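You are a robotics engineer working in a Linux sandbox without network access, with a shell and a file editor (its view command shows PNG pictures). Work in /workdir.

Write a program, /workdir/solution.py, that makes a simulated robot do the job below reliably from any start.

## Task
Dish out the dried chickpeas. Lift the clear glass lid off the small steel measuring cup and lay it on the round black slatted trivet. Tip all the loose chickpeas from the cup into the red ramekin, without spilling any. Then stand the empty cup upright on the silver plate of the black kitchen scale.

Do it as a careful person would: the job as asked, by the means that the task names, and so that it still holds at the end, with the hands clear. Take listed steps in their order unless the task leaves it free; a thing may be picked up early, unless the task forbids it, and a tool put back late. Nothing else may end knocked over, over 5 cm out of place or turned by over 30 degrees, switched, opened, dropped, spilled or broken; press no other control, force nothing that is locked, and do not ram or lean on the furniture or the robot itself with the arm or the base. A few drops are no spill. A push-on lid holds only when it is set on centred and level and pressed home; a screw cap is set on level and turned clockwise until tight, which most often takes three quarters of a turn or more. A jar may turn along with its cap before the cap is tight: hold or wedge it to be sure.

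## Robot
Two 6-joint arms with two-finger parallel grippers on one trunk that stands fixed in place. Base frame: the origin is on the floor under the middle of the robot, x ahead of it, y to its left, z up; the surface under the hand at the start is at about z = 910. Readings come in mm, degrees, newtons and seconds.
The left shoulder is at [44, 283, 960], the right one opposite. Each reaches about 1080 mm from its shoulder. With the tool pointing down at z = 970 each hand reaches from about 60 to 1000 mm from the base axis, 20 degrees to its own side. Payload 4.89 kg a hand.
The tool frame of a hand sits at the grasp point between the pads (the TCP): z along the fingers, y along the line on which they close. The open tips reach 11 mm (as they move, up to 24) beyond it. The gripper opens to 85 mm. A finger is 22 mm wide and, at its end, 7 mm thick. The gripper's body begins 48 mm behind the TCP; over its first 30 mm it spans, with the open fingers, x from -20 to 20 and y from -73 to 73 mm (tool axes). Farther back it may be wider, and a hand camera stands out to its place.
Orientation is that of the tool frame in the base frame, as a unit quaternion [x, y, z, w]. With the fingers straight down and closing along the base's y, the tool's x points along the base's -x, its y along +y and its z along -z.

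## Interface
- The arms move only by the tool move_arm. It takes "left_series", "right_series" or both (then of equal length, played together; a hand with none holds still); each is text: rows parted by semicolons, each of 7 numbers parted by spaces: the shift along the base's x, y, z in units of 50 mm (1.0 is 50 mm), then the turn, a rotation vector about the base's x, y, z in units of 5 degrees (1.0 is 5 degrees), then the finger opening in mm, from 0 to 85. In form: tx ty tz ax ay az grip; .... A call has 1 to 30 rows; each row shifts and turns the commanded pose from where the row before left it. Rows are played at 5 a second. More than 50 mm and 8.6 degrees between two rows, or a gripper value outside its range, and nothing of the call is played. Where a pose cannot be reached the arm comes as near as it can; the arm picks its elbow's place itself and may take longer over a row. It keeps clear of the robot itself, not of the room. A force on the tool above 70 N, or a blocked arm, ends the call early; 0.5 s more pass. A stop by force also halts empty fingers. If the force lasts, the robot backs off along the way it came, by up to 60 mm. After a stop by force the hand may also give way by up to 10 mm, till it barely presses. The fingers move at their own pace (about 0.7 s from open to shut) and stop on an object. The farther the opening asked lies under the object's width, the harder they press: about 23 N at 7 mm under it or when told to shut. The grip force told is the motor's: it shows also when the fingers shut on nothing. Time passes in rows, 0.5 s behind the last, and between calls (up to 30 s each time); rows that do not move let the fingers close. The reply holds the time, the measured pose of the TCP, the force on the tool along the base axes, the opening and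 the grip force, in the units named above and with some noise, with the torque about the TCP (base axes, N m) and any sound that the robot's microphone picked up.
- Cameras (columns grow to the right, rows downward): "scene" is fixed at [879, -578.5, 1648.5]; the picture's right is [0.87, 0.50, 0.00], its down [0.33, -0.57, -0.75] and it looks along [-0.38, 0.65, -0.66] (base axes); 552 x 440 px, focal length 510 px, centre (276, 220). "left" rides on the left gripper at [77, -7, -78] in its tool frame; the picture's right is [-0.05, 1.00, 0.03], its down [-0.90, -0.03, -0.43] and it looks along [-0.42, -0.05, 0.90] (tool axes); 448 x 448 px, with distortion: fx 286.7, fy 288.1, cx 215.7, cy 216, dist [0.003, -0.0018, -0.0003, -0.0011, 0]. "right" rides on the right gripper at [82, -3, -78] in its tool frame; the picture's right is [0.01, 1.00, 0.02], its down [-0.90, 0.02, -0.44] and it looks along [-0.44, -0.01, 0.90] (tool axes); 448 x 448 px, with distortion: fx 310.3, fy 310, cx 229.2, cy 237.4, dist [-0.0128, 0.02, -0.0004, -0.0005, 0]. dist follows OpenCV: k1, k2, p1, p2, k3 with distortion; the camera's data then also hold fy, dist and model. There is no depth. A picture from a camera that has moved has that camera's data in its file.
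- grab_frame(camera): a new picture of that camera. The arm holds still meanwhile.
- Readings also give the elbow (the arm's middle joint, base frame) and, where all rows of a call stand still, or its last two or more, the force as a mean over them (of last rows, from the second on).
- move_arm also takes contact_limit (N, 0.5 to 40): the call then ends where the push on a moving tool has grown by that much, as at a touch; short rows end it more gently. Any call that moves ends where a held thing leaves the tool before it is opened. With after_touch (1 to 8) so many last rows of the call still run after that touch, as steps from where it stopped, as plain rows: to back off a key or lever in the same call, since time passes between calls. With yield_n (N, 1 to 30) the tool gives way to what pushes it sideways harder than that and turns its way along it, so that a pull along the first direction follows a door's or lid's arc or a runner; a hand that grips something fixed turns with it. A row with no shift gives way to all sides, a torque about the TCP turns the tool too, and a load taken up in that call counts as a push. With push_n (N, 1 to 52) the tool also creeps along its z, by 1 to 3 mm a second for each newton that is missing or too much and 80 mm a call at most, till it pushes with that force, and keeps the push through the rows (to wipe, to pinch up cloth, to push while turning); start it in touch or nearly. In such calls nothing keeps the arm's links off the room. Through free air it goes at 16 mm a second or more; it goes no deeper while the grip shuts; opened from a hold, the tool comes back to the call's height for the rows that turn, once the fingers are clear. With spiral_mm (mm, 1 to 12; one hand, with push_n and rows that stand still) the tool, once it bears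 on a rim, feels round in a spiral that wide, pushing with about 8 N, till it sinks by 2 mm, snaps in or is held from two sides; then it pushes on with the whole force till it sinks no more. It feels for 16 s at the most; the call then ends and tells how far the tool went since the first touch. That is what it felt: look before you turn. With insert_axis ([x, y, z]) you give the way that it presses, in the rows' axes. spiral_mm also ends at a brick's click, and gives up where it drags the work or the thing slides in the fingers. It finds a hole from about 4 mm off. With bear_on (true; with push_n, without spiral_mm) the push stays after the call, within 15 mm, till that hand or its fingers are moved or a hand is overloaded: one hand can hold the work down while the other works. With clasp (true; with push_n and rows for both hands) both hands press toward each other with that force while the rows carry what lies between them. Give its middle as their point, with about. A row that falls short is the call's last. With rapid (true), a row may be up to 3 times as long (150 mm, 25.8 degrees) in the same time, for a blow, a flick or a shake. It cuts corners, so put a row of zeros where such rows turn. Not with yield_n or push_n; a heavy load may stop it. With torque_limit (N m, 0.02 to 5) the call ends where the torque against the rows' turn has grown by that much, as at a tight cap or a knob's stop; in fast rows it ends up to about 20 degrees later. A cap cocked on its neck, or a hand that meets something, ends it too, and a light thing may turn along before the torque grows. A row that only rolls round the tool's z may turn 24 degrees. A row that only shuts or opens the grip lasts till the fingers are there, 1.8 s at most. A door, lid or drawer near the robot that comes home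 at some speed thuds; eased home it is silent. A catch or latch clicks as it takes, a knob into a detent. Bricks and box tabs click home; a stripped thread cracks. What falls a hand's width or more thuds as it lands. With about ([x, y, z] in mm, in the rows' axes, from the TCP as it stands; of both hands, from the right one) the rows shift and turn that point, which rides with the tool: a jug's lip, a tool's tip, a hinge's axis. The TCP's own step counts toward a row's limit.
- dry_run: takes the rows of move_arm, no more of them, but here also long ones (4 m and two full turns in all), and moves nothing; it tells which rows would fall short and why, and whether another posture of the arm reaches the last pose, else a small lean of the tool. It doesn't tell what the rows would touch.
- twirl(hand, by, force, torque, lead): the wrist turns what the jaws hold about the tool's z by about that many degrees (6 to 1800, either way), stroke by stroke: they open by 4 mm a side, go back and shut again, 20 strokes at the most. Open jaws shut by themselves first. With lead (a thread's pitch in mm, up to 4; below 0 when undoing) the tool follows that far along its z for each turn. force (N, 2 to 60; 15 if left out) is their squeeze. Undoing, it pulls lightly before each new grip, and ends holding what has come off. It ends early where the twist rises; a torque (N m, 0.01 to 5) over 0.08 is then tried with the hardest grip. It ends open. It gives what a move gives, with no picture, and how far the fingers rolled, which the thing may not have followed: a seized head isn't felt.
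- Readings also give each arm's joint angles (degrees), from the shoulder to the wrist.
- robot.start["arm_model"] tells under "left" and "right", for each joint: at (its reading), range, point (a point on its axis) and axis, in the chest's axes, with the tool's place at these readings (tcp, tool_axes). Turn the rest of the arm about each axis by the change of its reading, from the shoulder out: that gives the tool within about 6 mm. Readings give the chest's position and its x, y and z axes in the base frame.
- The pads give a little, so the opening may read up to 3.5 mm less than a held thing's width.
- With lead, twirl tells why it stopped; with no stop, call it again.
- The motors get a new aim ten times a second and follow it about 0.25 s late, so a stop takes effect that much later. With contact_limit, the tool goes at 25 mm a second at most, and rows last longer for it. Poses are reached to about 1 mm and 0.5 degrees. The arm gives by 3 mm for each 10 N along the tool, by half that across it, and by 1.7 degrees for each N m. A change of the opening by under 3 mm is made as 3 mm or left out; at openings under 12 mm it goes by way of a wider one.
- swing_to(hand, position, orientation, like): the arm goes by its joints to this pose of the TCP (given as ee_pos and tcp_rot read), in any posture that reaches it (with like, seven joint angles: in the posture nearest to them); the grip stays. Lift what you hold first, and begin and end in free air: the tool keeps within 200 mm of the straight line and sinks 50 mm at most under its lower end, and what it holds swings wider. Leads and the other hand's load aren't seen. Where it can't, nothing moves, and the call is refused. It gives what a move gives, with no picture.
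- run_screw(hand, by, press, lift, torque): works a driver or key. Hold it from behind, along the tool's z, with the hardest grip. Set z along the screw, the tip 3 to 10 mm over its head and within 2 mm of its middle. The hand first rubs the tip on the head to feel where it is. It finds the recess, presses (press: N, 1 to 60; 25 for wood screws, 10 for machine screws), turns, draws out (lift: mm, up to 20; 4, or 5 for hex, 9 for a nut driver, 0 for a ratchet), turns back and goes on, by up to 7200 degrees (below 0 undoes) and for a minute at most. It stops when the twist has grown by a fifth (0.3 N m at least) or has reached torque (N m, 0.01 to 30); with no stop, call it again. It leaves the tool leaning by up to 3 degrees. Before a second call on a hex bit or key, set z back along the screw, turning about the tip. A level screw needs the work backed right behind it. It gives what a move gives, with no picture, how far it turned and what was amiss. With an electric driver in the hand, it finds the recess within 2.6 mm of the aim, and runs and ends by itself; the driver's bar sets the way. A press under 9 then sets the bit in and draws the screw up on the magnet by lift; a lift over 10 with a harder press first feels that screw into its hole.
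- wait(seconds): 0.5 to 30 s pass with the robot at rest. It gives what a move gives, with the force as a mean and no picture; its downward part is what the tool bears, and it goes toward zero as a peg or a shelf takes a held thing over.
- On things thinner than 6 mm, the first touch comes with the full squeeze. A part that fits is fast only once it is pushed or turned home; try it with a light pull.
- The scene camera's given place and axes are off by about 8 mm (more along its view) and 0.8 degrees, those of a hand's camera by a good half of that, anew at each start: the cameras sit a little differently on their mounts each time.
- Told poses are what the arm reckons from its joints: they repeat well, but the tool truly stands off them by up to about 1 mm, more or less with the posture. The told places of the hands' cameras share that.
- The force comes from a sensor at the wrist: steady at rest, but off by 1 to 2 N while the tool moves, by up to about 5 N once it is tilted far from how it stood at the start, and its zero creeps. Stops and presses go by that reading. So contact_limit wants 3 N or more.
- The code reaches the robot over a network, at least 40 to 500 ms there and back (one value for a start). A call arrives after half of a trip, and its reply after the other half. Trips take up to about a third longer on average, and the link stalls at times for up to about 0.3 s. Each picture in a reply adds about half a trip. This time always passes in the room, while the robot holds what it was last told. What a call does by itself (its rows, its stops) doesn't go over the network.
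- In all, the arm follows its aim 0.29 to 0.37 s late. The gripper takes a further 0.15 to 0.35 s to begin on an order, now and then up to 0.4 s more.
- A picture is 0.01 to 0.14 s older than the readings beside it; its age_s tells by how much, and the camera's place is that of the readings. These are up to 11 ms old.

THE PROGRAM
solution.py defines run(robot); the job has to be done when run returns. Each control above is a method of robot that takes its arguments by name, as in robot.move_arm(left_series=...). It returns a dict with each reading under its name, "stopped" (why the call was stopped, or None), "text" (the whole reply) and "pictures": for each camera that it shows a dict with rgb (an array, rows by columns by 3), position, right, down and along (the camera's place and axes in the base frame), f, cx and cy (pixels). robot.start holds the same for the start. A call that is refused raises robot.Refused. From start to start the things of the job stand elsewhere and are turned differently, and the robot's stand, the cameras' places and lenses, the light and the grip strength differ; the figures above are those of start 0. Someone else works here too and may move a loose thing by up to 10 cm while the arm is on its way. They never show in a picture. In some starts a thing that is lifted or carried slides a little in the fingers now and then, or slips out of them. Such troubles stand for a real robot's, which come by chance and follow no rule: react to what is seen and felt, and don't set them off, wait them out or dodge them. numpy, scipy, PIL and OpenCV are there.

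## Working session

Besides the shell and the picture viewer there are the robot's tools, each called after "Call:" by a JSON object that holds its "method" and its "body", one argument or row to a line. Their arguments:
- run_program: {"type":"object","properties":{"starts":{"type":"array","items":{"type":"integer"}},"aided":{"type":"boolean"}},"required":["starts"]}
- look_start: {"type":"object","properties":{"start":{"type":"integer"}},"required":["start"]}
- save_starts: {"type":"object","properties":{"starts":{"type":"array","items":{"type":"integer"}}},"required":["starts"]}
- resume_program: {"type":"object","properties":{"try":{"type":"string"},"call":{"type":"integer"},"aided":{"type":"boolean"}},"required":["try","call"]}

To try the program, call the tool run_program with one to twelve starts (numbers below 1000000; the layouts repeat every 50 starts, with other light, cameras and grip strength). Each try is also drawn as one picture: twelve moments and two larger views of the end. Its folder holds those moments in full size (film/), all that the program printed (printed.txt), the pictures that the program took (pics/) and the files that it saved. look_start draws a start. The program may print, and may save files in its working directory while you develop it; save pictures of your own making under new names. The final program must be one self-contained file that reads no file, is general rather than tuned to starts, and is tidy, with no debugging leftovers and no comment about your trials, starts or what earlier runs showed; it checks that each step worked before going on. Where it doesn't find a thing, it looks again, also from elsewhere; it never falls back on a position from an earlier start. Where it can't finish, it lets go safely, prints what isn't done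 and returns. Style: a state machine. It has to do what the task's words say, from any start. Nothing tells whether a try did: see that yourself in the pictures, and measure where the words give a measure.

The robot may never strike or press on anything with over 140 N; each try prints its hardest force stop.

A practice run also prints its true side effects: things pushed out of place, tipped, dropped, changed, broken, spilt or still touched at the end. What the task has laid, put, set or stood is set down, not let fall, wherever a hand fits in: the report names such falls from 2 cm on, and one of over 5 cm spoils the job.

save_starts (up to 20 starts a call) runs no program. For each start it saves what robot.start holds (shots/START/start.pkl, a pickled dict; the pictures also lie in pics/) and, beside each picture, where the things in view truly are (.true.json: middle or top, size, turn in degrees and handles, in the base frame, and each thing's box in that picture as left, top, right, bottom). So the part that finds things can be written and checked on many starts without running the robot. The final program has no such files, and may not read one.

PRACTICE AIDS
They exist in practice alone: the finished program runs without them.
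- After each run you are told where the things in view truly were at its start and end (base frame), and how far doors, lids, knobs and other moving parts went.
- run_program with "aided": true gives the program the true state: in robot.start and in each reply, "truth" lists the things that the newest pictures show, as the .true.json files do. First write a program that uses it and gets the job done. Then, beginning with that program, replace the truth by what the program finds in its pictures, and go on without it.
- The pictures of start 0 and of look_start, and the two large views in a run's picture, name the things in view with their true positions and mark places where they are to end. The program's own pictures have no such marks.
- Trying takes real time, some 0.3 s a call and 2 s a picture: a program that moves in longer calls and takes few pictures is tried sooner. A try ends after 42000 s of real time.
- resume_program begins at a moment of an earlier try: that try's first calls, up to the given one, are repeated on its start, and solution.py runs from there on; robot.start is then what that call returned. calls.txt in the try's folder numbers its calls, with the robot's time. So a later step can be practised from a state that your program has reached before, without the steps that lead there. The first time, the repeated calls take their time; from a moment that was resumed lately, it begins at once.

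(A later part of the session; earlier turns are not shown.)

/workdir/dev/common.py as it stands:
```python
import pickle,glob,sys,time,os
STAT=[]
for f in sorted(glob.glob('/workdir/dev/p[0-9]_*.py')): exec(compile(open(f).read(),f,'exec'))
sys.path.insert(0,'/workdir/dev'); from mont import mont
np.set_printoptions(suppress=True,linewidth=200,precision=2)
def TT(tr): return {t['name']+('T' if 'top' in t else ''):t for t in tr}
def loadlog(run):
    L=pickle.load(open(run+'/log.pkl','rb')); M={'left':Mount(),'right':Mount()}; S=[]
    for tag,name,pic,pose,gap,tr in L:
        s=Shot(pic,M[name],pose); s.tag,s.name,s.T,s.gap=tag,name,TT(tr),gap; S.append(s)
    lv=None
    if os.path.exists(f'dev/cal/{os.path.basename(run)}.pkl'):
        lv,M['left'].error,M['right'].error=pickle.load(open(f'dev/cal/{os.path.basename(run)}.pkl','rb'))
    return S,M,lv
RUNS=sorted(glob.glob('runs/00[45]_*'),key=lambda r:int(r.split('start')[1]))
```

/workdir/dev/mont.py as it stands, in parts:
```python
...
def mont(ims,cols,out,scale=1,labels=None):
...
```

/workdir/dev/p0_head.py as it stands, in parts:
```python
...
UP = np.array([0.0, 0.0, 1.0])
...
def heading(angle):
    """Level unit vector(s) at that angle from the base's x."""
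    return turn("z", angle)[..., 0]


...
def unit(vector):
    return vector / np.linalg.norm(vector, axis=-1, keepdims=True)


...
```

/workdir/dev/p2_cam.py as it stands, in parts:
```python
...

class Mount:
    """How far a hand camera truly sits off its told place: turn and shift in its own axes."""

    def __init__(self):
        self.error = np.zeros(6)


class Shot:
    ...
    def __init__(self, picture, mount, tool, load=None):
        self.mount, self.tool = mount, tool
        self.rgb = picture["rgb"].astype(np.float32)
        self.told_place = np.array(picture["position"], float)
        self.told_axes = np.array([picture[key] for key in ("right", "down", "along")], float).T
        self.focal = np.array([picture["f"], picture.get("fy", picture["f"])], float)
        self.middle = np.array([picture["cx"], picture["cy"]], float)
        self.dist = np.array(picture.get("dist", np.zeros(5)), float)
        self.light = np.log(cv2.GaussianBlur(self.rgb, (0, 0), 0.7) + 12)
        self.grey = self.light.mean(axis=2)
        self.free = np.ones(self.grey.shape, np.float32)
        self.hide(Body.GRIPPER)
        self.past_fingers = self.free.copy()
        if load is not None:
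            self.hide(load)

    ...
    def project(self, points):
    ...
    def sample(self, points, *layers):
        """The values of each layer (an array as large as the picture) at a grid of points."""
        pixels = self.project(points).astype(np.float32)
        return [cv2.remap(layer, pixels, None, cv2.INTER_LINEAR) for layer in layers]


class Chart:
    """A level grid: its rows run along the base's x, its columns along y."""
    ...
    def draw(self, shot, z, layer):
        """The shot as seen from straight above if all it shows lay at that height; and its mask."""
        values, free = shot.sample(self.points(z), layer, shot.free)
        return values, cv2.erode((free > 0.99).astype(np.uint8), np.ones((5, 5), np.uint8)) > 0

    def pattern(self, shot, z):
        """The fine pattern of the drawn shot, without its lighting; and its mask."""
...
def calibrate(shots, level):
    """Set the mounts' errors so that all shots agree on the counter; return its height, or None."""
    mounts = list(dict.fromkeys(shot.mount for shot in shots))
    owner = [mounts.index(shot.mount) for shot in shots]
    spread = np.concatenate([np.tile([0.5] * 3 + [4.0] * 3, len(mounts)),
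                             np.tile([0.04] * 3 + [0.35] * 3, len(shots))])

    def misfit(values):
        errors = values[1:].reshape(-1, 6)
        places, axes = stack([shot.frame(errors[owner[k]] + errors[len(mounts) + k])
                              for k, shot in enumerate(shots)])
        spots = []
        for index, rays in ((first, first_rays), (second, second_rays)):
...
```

```bash
cd /workdir; cat dev/aided1.py dev/plan_test.py
```

```text
def truth(r):
    return {t['name']+('T' if 'top' in t else ''):t for t in r['truth']}
class Arm:
    last={}
    def __init__(s,robot,name):
        s.robot,s.name=robot,name; s.take(robot.start); s.aim=s.pose; s.grip=85; s.held=None
        cam=s.pose[1].T@(robot.start['pictures'][name]['position']-s.pose[0])
        s.body=Body(robot.start['arm_model'][name],np.array(robot.start['chest position']),cam)
    def take(s,r):
        n=s.name; s.r=r; s.pose=(np.array(r[n+'_ee_pos'],float),Rotation.from_quat(r[n+'_tcp_rot']).as_matrix()); s.gap=r[n+'_finger_gap']
    def move(s,poses,step=40,swing=7,grip=None,still=0,tag='',**kw):
        if grip is not None: s.grip=grip
        fine=subdivide([s.aim]+list(poses),step,swing) or [s.aim]; fine+=[fine[-1]]*still
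        for i in range(0,len(fine),30):
            ch=[s.aim]+fine[i:i+30]
            rows=[[*((b[0]-a[0])/50),*(turn_between(a[1],b[1])/5),s.grip] for a,b in zip(ch,ch[1:])]
            r=s.robot.move_arm(**{s.name+'_series':';'.join(' '.join('%.5f'%v for v in x) for x in rows)},**kw); s.take(r); s.aim=ch[-1]
            err=np.linalg.norm(s.pose[0]-s.aim[0])
            T=truth(r); ex=''
            for k in ['glass jar lid','measuring cup','ramekin','trivetT','scale plateT','ribbed glass bowl']:
                if k not in T: continue
                c=np.array(T[k].get('centre',T[k].get('top')))
                if k==s.held: ex+=f" inhand {np.round(s.pose[1].T@(c-s.pose[0]),1)} tilt {T[k]['tilt']}"
                elif k in Arm.last and np.linalg.norm(c-Arm.last[k])>1.5: ex+=f' MOVED {k} {c-Arm.last[k]} yaw {T[k]["yaw"]}'
                Arm.last[k]=c
            print(s.name[0],tag,r['clock'],np.round(s.pose[0]),'err %.1f'%err,'gap',s.gap,r[s.name+'_finger_force'],'Fz',r[s.name+'_force'][2],ex,(r['stopped'] or '')[:110],[(k,r[k]) for k in r if not k.startswith(('left_','right_','chest','left joints','right joints')) and k not in ('text','stopped','clock','truth','pictures')] or '')
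            if r['stopped'] or err>4: s.aim=s.pose; break
        return r
    def to(s,p,R=None,**kw): return s.move([(np.array(p,float),s.aim[1] if R is None else R)],**kw)
    def pic(s,tag):
        p=s.robot.grab_frame(camera=s.name); LOG.append((tag,s.name,p['pictures'][s.name],s.pose,s.gap,p['truth'])); pickle.dump(LOG,open('log.pkl','wb'))
    def view(s,target,yaw,pitch,dist):
        R=turn('z',yaw)@turn('y',pitch)@DOWN
        return np.array(target)-R@(np.array([80,0,-78])+dist*np.array([-.43,0,.9])),R
LOG=[]
import pickle
def plan_pour(B,room,ram,a,d):
    th=np.array([0,15,30,45,60,70,80,90,100,110,116.])
    u,l0,l1=[x.ravel() for x in np.meshgrid(np.arange(80,251,10.),np.arange(0,121,20.),np.arange(-30,31,10.))]
    lam=l1[:,None]+(l0-l1)[:,None]*np.clip(1-th/80,0,1)
    p,R=pourposes(ram,np.tile(th,len(u)),np.repeat(u,len(th)),lam.ravel(),a,d=d)
    g,roll=B.clearance(p,R,room); g[roll<-60]=-np.inf; g=g.reshape(lam.shape).min(1)
    k=np.argmax(np.minimum(g,25)-.1*abs(l1)-.03*abs(l0-l1)-0.01*u); print('pour plan',u[k],l0[k],l1[k],g[k])
    return lambda t:pourposes(ram,np.array(float(t)),u[k],l1[k]+(l0[k]-l1[k])*np.clip(1-t/80,0,1),a,d=d)
def run(robot):
    T=truth(robot.start); z0=T['measuring cup']['foot_top_z'][0]; T0=dict(T)
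    L=Arm(robot,'left'); A=Arm(robot,'right')
    at=lambda p,h: np.array([p[0],p[1],z0+h])
    pos=lambda k: Arm.last[k].copy()
    LP=([380,400,1250],DOWN); RP=([380,-400,1250],DOWN)
    L.to(*LP)
    for k,v in enumerate([((700,-120,910),0,0,450),((760,-100,910),-10,26,360),((560,-60,910),-70,26,400),((600,0,910),-125,50,380),((480,-40,910),-125,10,330)]):
        q=A.view(*v); print(A.body.solve(*stack([q]))[:2]); A.move([q],still=1,tag='survey'); A.pic(f'survey{k}')
    A.to(*RP)
    for k,v in enumerate([((700,100,910),0,0,450),((700,140,910),10,26,360),((540,120,910),70,26,400),((520,40,910),125,50,380),((460,40,910),-50,10,330)]):
        q=L.view(*v); print(L.body.solve(*stack([q]))[:2]); L.move([q],still=1,tag='survey'); L.pic(f'survey{k}')
    for att in range(3):
        L.to(at(pos('glass jar lid'),130),turn('z',-90)@DOWN,still=1,tag='lidlook'); L.pic('lid0')
        L.to(at(pos('glass jar lid'),130),turn('z',85)@DOWN,still=1,tag='lidlook'); L.pic('lid1')
        L.to(at(pos('glass jar lid'),110),DOWN,still=1,tag='lidlook'); L.pic('lid2')
        lid=pos('glass jar lid')
        L.to(lid+[0,0,24]); L.to(lid+[0,0,0],step=3,contact_limit=4,tag='touch')
        L.to(L.pose[0]+[0,0,3]); L.held='glass jar lid'; L.move([],grip=60,tag='grip')
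        r=L.to(at(lid,90),step=8,tag='lift')
        if not r['stopped']:
            r=L.to(at(pos('trivetT'),90),step=25,still=1,tag='carry'); L.pic('lidheld')
        if not r['stopped']: r=L.to(at(pos('trivetT'),52),step=15,tag='lower')
        if r['stopped']:
            L.held=None; L.move([],still=5,tag='lost'); L.move([],grip=85); L.to(L.aim[0]+[0,0,40]); continue
        L.to(L.aim[0]-[0,0,25],step=2,contact_limit=4,tag='set'); L.held=None
        L.move([],grip=85); L.to(at(L.aim[0],130),still=1); L.pic('lidlaid'); break
    L.to([330,480,1250],DOWN)
    a=53; d=6; G=turn('z',180)@turn('y',a)@DOWN
    def cup():
        t=truth(A.r)['measuring cup']; return np.array(t['centre'])-42.5*heading(t['yaw'])+[0,0,26],t['yaw'],t['tilt']
    A.move([A.view(at(cup()[0],52),-120,26,200)],still=1,tag='cuplook'); A.pic('cup0')
    for att in range(3):
        c,y,tilt=cup()
        if tilt>5: return
        R=turn('z',y+148)@G; A.to(c-70*R[:,2]+[0,0,20],R,still=1,tag='cuplook'); A.pic('cup1')
        c,y,tilt=cup(); R=turn('z',y+148)@G; p=c-d*UP
        A.to(p-40*R[:,2],R); A.to(p,R,step=5,contact_limit=5,tag='in'); A.held='measuring cup'
        A.move([],grip=55,tag='grip'); r=A.to(at(p,110),step=10,still=1,tag='lift'); A.pic('cupheld')
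        T0.update(truth(r)); room=Room({**T0,'glass jar lid':T['glass jar lid'],'measuring cup':T['measuring cup']})
        if not r['stopped']:
            ram=pos('ramekin'); r=A.to(at(ram-110*heading(70),110),turn('z',70)@G,step=20,swing=5,still=1,tag='carry'); A.pic('ramlook')
        if r['stopped']:
            A.held=None; A.move([],still=5,tag='lost'); A.move([],grip=85); A.to(A.aim[0]+[0,0,40]); A.pic('lost'); continue
        break
    for k in range(2):
        ram=pos('ramekin'); f=plan_pour(A.body,room,ram+[0,0,23],a,d)
        p,R=f(0); A.to(at(p,110),R,step=20,swing=5,tag='topour')
        A.move([f(t) for t in range(0,61,5)],step=15,swing=5,still=1,tag='tilt60'); A.pic('pour60')
        if apart(ram,pos('ramekin'))<4: break
        A.move([f(t) for t in range(60,-1,-5)],step=15,swing=5)
    A.move([f(t) for t in range(60,91,2)],swing=2.5,tag='tilt90')
    A.move([f(t) for t in range(90,116,1)],still=3,tag='tilt115'); A.pic('pour115')
    A.move([f(t) for t in range(115,44,-5)],still=1,tag='back'); A.pic('poured')
    A.move([f(t) for t in range(45,-1,-5)]+[(at(f(0)[0],110),f(0)[1])],tag='back')
    sc=pos('scale plateT'); us=np.arange(30,120,5.); gs=A.body.clearance(np.tile(sc+46*UP,(len(us),1)),turn('z',us)@G,room)[0]; u=us[np.minimum(gs,25).argmax()]
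    R=turn('z',u)@G
    A.to(at(sc-110*heading(u),120),R,step=25,still=1,tag='scalelook'); A.pic('scalelook')
    sc=pos('scale plateT'); A.move([(at(sc,110),R),(at(sc,80),R)],step=20,tag='over'); A.pic('scaleover')
    A.to(at(sc,55),step=2,contact_limit=4,tag='set'); A.held=None
    A.move([],grip=85); A.to(A.aim[0]-30*R[:,2]+[0,0,30],step=10); A.to(A.aim[0]+[0,0,40],still=1,tag='end'); A.pic('end')
import pickle,json,sys,time
exec(open('dev/p0_head.py').read()); exec(open('dev/p1_body.py').read())
def load(s):
    T={}
    for c in ['scene','left','right']:
        for t in json.load(open(f'shots/{s}/pics/000_{c}.true.json'))['things']:
            T[t['name']+('T' if 'top' in t else '')]=t
    return T,pickle.load(open(f'shots/{s}/start.pkl','rb'))
class Room:
    def __init__(s,T):
        s.z=T['measuring cup']['foot_top_z'][0]; s.c=[]
        lid=np.array(T['glass jar lid']['centre']); s.R=turn('z',T['measuring cup']['yaw']+90)
        for n,r,h,d in [('ribbed glass bowl',72,90,(140,-120)),('coconut oil bowl',64,69,(14,-240)),('shea butter bowl',64,69,(150,-305)),('ramekin',45,46,0),('trivetT',90,18,0),('trivetT',51,35,0),('scale plateT',110,20,0),('lavender oil bottle',30,70,(20,-365))]:
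            c=T[n].get('centre',T[n].get('top')) if n in T else lid+s.R@[*d,0]
            s.c.append([c[0],c[1],r,h])
        s.c=np.array(s.c); s.hp=lid+s.R@[318,380,0]
    def distance(s,P):
        h=P[...,2]-s.z; d=h.copy()
        for x,y,r,t in s.c: d=np.minimum(d,np.hypot(np.maximum(apart(P,[x,y])-r,0),np.maximum(h-t,0)))
        q=np.maximum(np.abs((P-s.hp)@s.R)[...,:2]-[148,112],0)
        d=np.minimum(d,np.hypot(np.linalg.norm(q,axis=-1),np.maximum(h-75,0)))
        return np.minimum(d,np.hypot(np.maximum(apart(P,s.hp+[43,0,0])-98,0),np.maximum(h-128,0)))
def pourposes(ram,th,u,lam,a,up=0,d=7,back=15):
    G=turn('z',180)@turn('y',a)@DOWN
    C=turn('z',u)@turn('y',th)
    h=6+np.maximum(0,np.minimum(52*np.cos(np.radians(th)),30/np.tan(np.radians(np.maximum(th,1)))))+up
    lip=ram+h[...,None]*UP-back*heading(u)
    return lip+C@np.array([-39,0,-d]),C@turn('z',-lam)@G
if __name__=='__main__':
  for s in range(20):
    T,d=load(s); room=Room(T); B=Body(d['arm_model']['right'],np.array(d['chest position']),np.array([80,0,-78.]))
    ram=np.array(T['ramekin']['centre'])+[0,0,23]; sc=np.array(T['scale plateT']['top']); cup=np.array(T['glass jar lid']['centre'])-[0,0,9]
    out=f'{s} dist {apart(ram,B.base):.0f} '
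    for a in (45,50,55):
        G=turn('z',180)@turn('y',a)@DOWN
        th,u,lam=np.meshgrid([85,100,116.],np.arange(60,340,10.),np.arange(-60,61,10.),indexing='ij')
        p,R=pourposes(ram,th.ravel(),u.ravel(),lam.ravel(),a)
        g=B.clearance(p,R,room)[0].reshape(th.shape).min(0)
        gl=g[:17];i=np.unravel_index(gl.argmax(),gl.shape)
        us=np.arange(-90,180,5.); gs=B.clearance(np.tile(sc+45*UP,(len(us),1)),turn('z',us)@G,room)[0]; gs[us<20]=-99
        ug=T['measuring cup']['yaw']+180+np.array([-35,-30,-20,-10.]); gg=B.clearance(np.tile(cup-7*UP,(4,1)),turn('z',ug)@G,room)[0]
        out+=f'| a{a} pour {gl.max():.0f} u{u[0][i]:.0f} l{lam[0][i]:.0f} n{(gl>12).sum()} ({g[17:].max():.0f}) place {gs.max():.0f} u{us[gs.argmax()]:.0f} grasp {gg.round()}'
    print(out)
```

```bash
cd /workdir; cat > dev/v1.py <<'E'
exec(open('dev/common.py').read())
run=sys.argv[1]
S,M,lv=loadlog(run)
mont([s.rgb[...,::-1].astype(np.uint8) for s in S[:12]],4,'v/a.png',1,[s.name[0]+s.tag for s in S[:12]])
mont([s.rgb[...,::-1].astype(np.uint8) for s in S[12:]],4,'v/b.png',1,[s.name[0]+s.tag for s in S[12:]])
E
python dev/v1.py runs/005_start7
```

```text
(no output)
```

View /workdir/v/a.png

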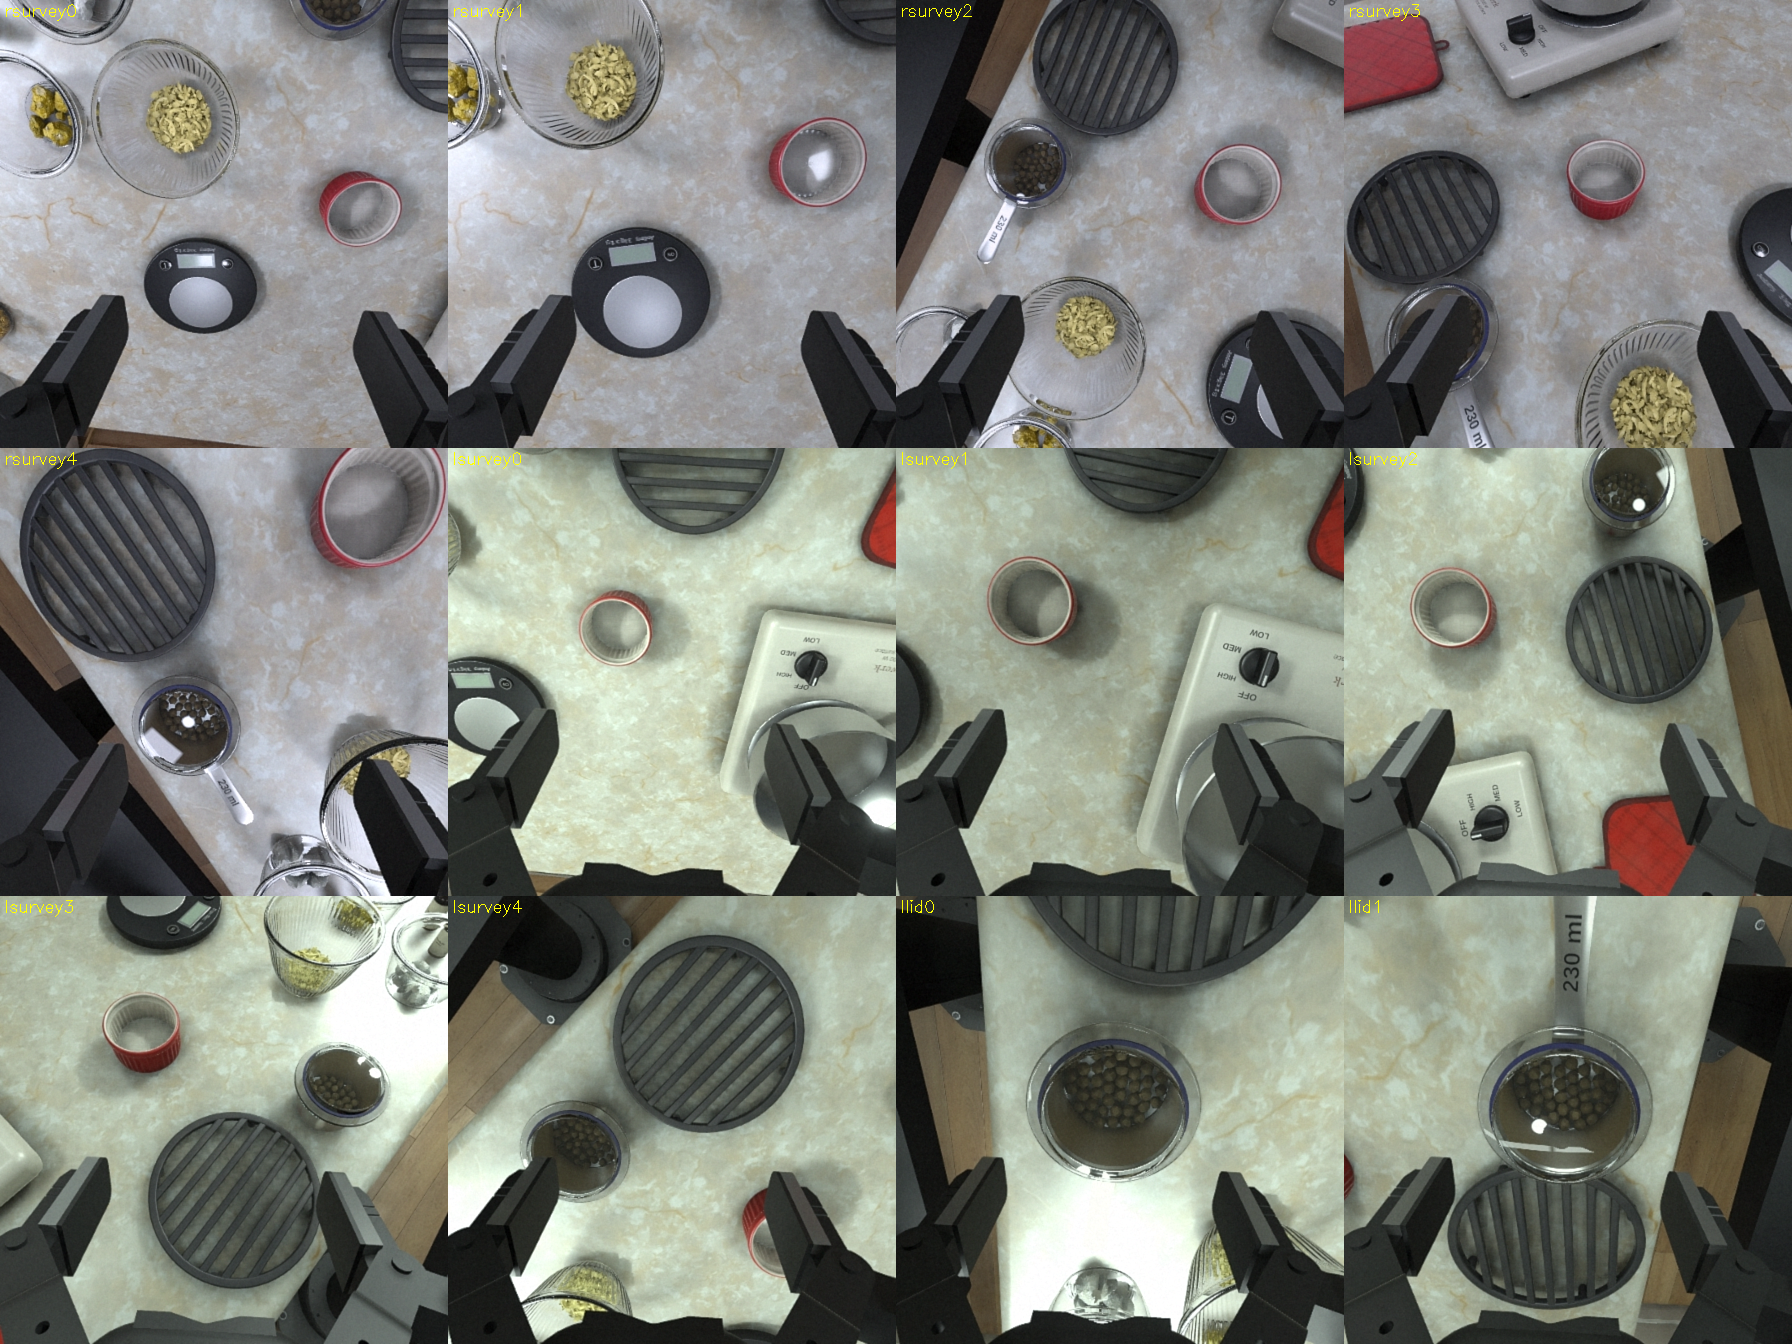

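View /workdir/v/b.png

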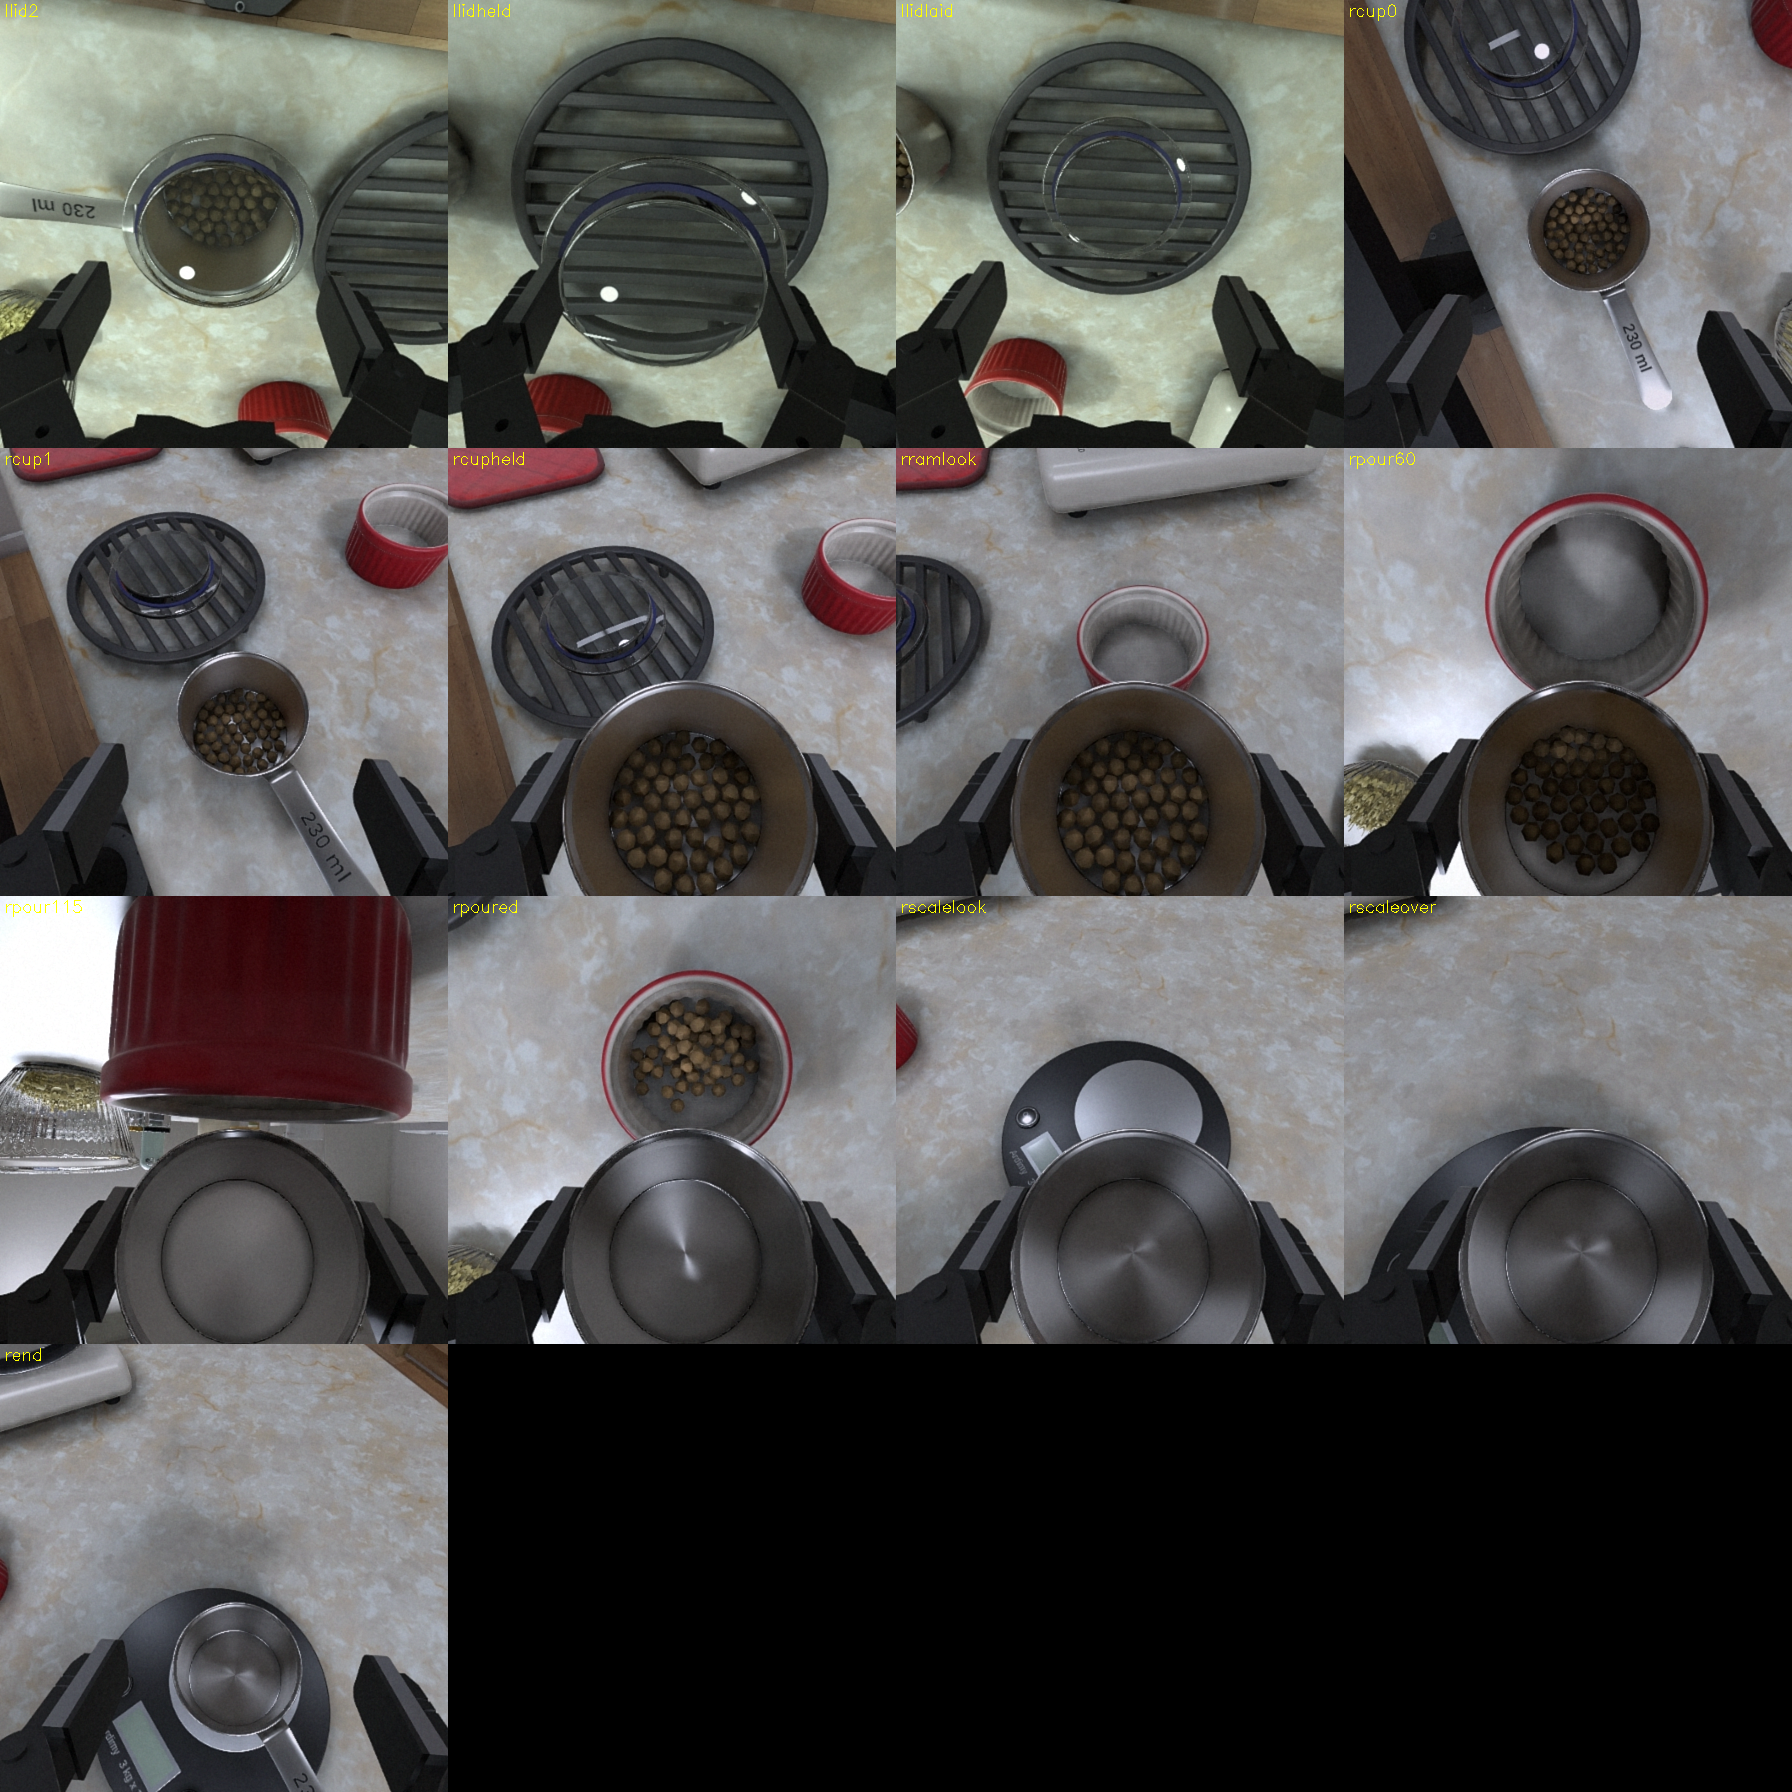

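```bash
cd /workdir; cat > dev/atlas.py <<'E'
exec(open('dev/common.py').read())
def edges(s):
    gx=cv2.Sobel(s.light,cv2.CV_32F,1,0)/8; gy=cv2.Sobel(s.light,cv2.CV_32F,0,1)/8
    xx,yy,xy=(gx*gx).mean(2),(gy*gy).mean(2),(gx*gy).mean(2)
    m=np.sqrt(xx+yy)+1e-6
    return np.dstack([xx-yy,2*xy])/(m*(m+0.06))[...,None]
ph=np.arange(0,360,4.)
def resp(s,c,rs,hs):
    P=c+rs[:,None,None,None]*heading(ph)+hs[None,:,None,None]*UP
    P=P.reshape(-1,len(ph),3)
    px=s.project(P); t=unit(np.roll(px,-1,1)-np.roll(px,1,1)+1e-9)
    e,f=s.sample(P,edges(s),s.free)
    v=-(e[...,0]*(t[...,0]**2-t[...,1]**2)+e[...,1]*2*t[...,0]*t[...,1])*f
    return v.sum(1).reshape(len(rs),len(hs)),f.sum(1).reshape(len(rs),len(hs))
def cupc(T): t=T['measuring cup']; return np.array(t['centre'])-42.5*heading(t['yaw'])
things={'lid':(lambda T:T['glass jar lid']['centre'],('lid0','lid1','lid2','survey'),20,60),
 'lidtriv':(lambda T:T['glass jar lid']['centre'],('lidlaid','cup1','cup0'),20,60),
 'cup':(cupc,('cup0','cup1'),10,50),
 'ramekin':(lambda T:T['ramekin']['centre'],('survey',),20,60),
 'trivet':(lambda T:T['trivetT']['top'],('survey',),60,100),
 'plate':(lambda T:T['scale plateT']['top'],('survey',),30,70),
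 'scale':(lambda T:T['kitchen scale']['centre'],('survey',),60,100),
 'ribbed':(lambda T:T['ribbed glass bowl']['centre'],('survey',),40,80),
 'plain':(lambda T:T['shea butter bowl']['centre'],('survey',),35,75)}
acc={k:[0,0] for k in things}; hs=np.arange(-4,100,.5)
for run in RUNS:
    S,M,lv=loadlog(run)
    for k,(f,tags,r0,r1) in things.items():
        for s in S:
            if s.tag.startswith(tags):
                try: c=np.array(f(s.T),float)
                except KeyError: continue
                c[2]=lv; v,w=resp(s,c,np.arange(r0,r1,.5),hs); acc[k][0]+=v; acc[k][1]+=w
print(list(S[0].T))
ims=[]
for k,(f,tags,r0,r1) in things.items():
    if np.isscalar(acc[k][0]): continue
    A=(acc[k][0]/acc[k][1]); pk=np.argwhere((A==ndimage.maximum_filter(A,5))&(A>.12))
    print(k,sorted([(round(float(A[i,j]),2),float(r0+i*.5),float(hs[j])) for i,j in pk],reverse=True)[:7])
    ims.append(cv2.resize(cv2.applyColorMap((np.clip(A.T[::-1]/.7,0,1)*255).astype(np.uint8),cv2.COLORMAP_JET),None,fx=2,fy=2))
mont(ims,9,'v/a.png',1,[k for k in things if not np.isscalar(acc[k][0])])
E
time python dev/atlas.py
```

```text
['glass jar lid', 'trivetT', 'measuring cup', 'ramekin', 'scale plateT', 'ribbed glass bowl', 'coconut oil bowl', 'lavender bottle cap', 'coconut oil lump', 'shea butter bowl', 'shea butter lump', 'lavender oil bottle']
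lid [(0.54, 43.0, 60.5), (0.5, 42.0, 55.5), (0.49, 41.5, 65.0), (0.48, 39.0, 59.5), (0.47, 38.5, 56.0), (0.41, 50.5, 57.0), (0.3, 46.0, 45.0)]
lidtriv [(0.37, 39.5, 34.0), (0.32, 42.0, 29.0), (0.31, 50.5, 22.0), (0.31, 43.0, 25.0), (0.28, 40.0, 22.0), (0.21, 47.0, 29.5), (0.2, 44.0, 14.0)]
cup [(0.6, 39.0, 52.0), (0.55, 40.0, 44.0), (0.42, 34.5, 11.5), (0.42, 34.0, 14.5), (0.26, 48.5, -4.0), (0.24, 27.5, 65.0), (0.23, 27.0, 69.0)]
ramekin [(0.63, 42.5, 44.0), (0.52, 38.5, 36.5), (0.43, 42.0, 1.0), (0.42, 44.0, 6.5), (0.22, 29.0, 18.0), (0.22, 28.0, 12.5)]
trivet [(0.66, 90.5, 13.5), (0.39, 82.5, 15.5), (0.34, 85.0, 8.0)]
plate [(0.81, 51.5, 19.0), (0.3, 68.0, 17.5), (0.27, 59.5, 9.5)]
scale [(0.76, 90.0, 13.5), (0.28, 78.5, 31.0), (0.21, 60.0, 54.5), (0.19, 77.5, 11.5), (0.19, 71.0, 19.0), (0.19, 60.0, 35.5), (0.18, 73.0, 17.5)]
ribbed [(0.55, 73.5, 87.0), (0.5, 71.5, 91.5), (0.5, 69.0, 89.5), (0.33, 67.0, 82.0), (0.25, 40.0, 16.0), (0.22, 42.5, 8.5)]
plain [(0.5, 58.0, 67.0), (0.39, 54.0, 58.5), (0.37, 63.5, 68.0), (0.35, 37.5, 2.5), (0.2, 48.5, 25.0), (0.17, 43.0, 36.0)]
real	2m59.956s
user	2m58.328s
sys	0m8.841s
```

View /workdir/v/a.png

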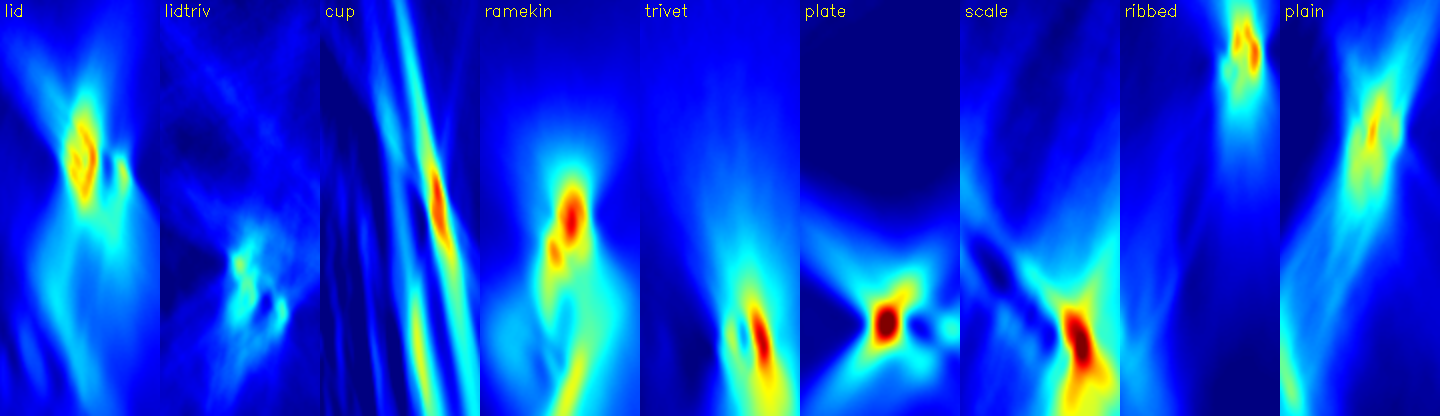

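```bash
cd /workdir; python - <<'E'
import re
s=open('dev/p2_cam.py').read()
s=s.replace('''class Mount:''','''def edge_field(light):
    """For each pixel the way across its edge (a unit vector at twice that angle) and its slope."""
    gx, gy = (cv2.Sobel(light, cv2.CV_32F, *order, scale=1 / 8) for order in ((1, 0), (0, 1)))
    xx, yy, xy = ((a * b).mean(axis=2) for a, b in ((gx, gx), (gy, gy), (gx, gy)))
    return np.dstack([xx - yy, 2 * xy]) / (xx + yy + 1e-9)[..., None], np.sqrt(xx + yy)


class Mount:''')
s=s.replace('''        self.free = np.ones(self.grey.shape, np.float32)
''','''        across, slope = edge_field(self.light)
        self.sharp = slope / (slope + 0.06)
        self.edges = across * self.sharp[..., None]
        self.free = np.ones(self.grey.shape, np.float32)
''')
s=s.replace("np.tile([0.5] * 3 + [4.0] * 3, len(mounts))","np.tile([0.5, 0.5, 0.5, 4.0, 4.0, 7.0], len(mounts))")
open('dev/p2_cam.py','w').write(s)
E
cat > dev/bare.py <<'E'
exec(open('dev/common.py').read())
ims=[]
for run in RUNS[:12:2]:
    S,M,lv=loadlog(run); S=[s for s in S if s.tag.startswith('survey')]; t=time.time()
    ch=Chart(2.0); P=[ch.pattern(s,lv) for s in S]
    P=[(np.clip(p,-.05,.05),m) for p,m in P]
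    bl=lambda a:cv2.GaussianBlur(a,(0,0),3.5)
    E=[bl(p*p)+1e-6 for p,m in P]; cnt=np.zeros(E[0].shape)
    for a,b in combinations(range(len(S)),2):
        cnt+=(bl(P[a][0]*P[b][0])/np.sqrt(E[a]*E[b])>.65)&P[a][1]&P[b][1]
    D=[ch.draw(s,lv,s.rgb) for s in S]
    m=sum(d*k[...,None] for d,k in D)/(sum(k for d,k in D)[...,None]+1e-6)
    m=m[...,::-1].astype(np.uint8).copy(); m[cnt<1,2]=255; m[cnt==1,0]=255
    ims.append(m[::-1,::-1].copy()); print(time.time()-t)
mont(ims,3,'v/a.png')
E
python dev/bare.py
```

```text
0.353593111038208
0.30155324935913086
0.3237311840057373
0.2876133918762207
0.28444337844848633
0.2735719680786133
```

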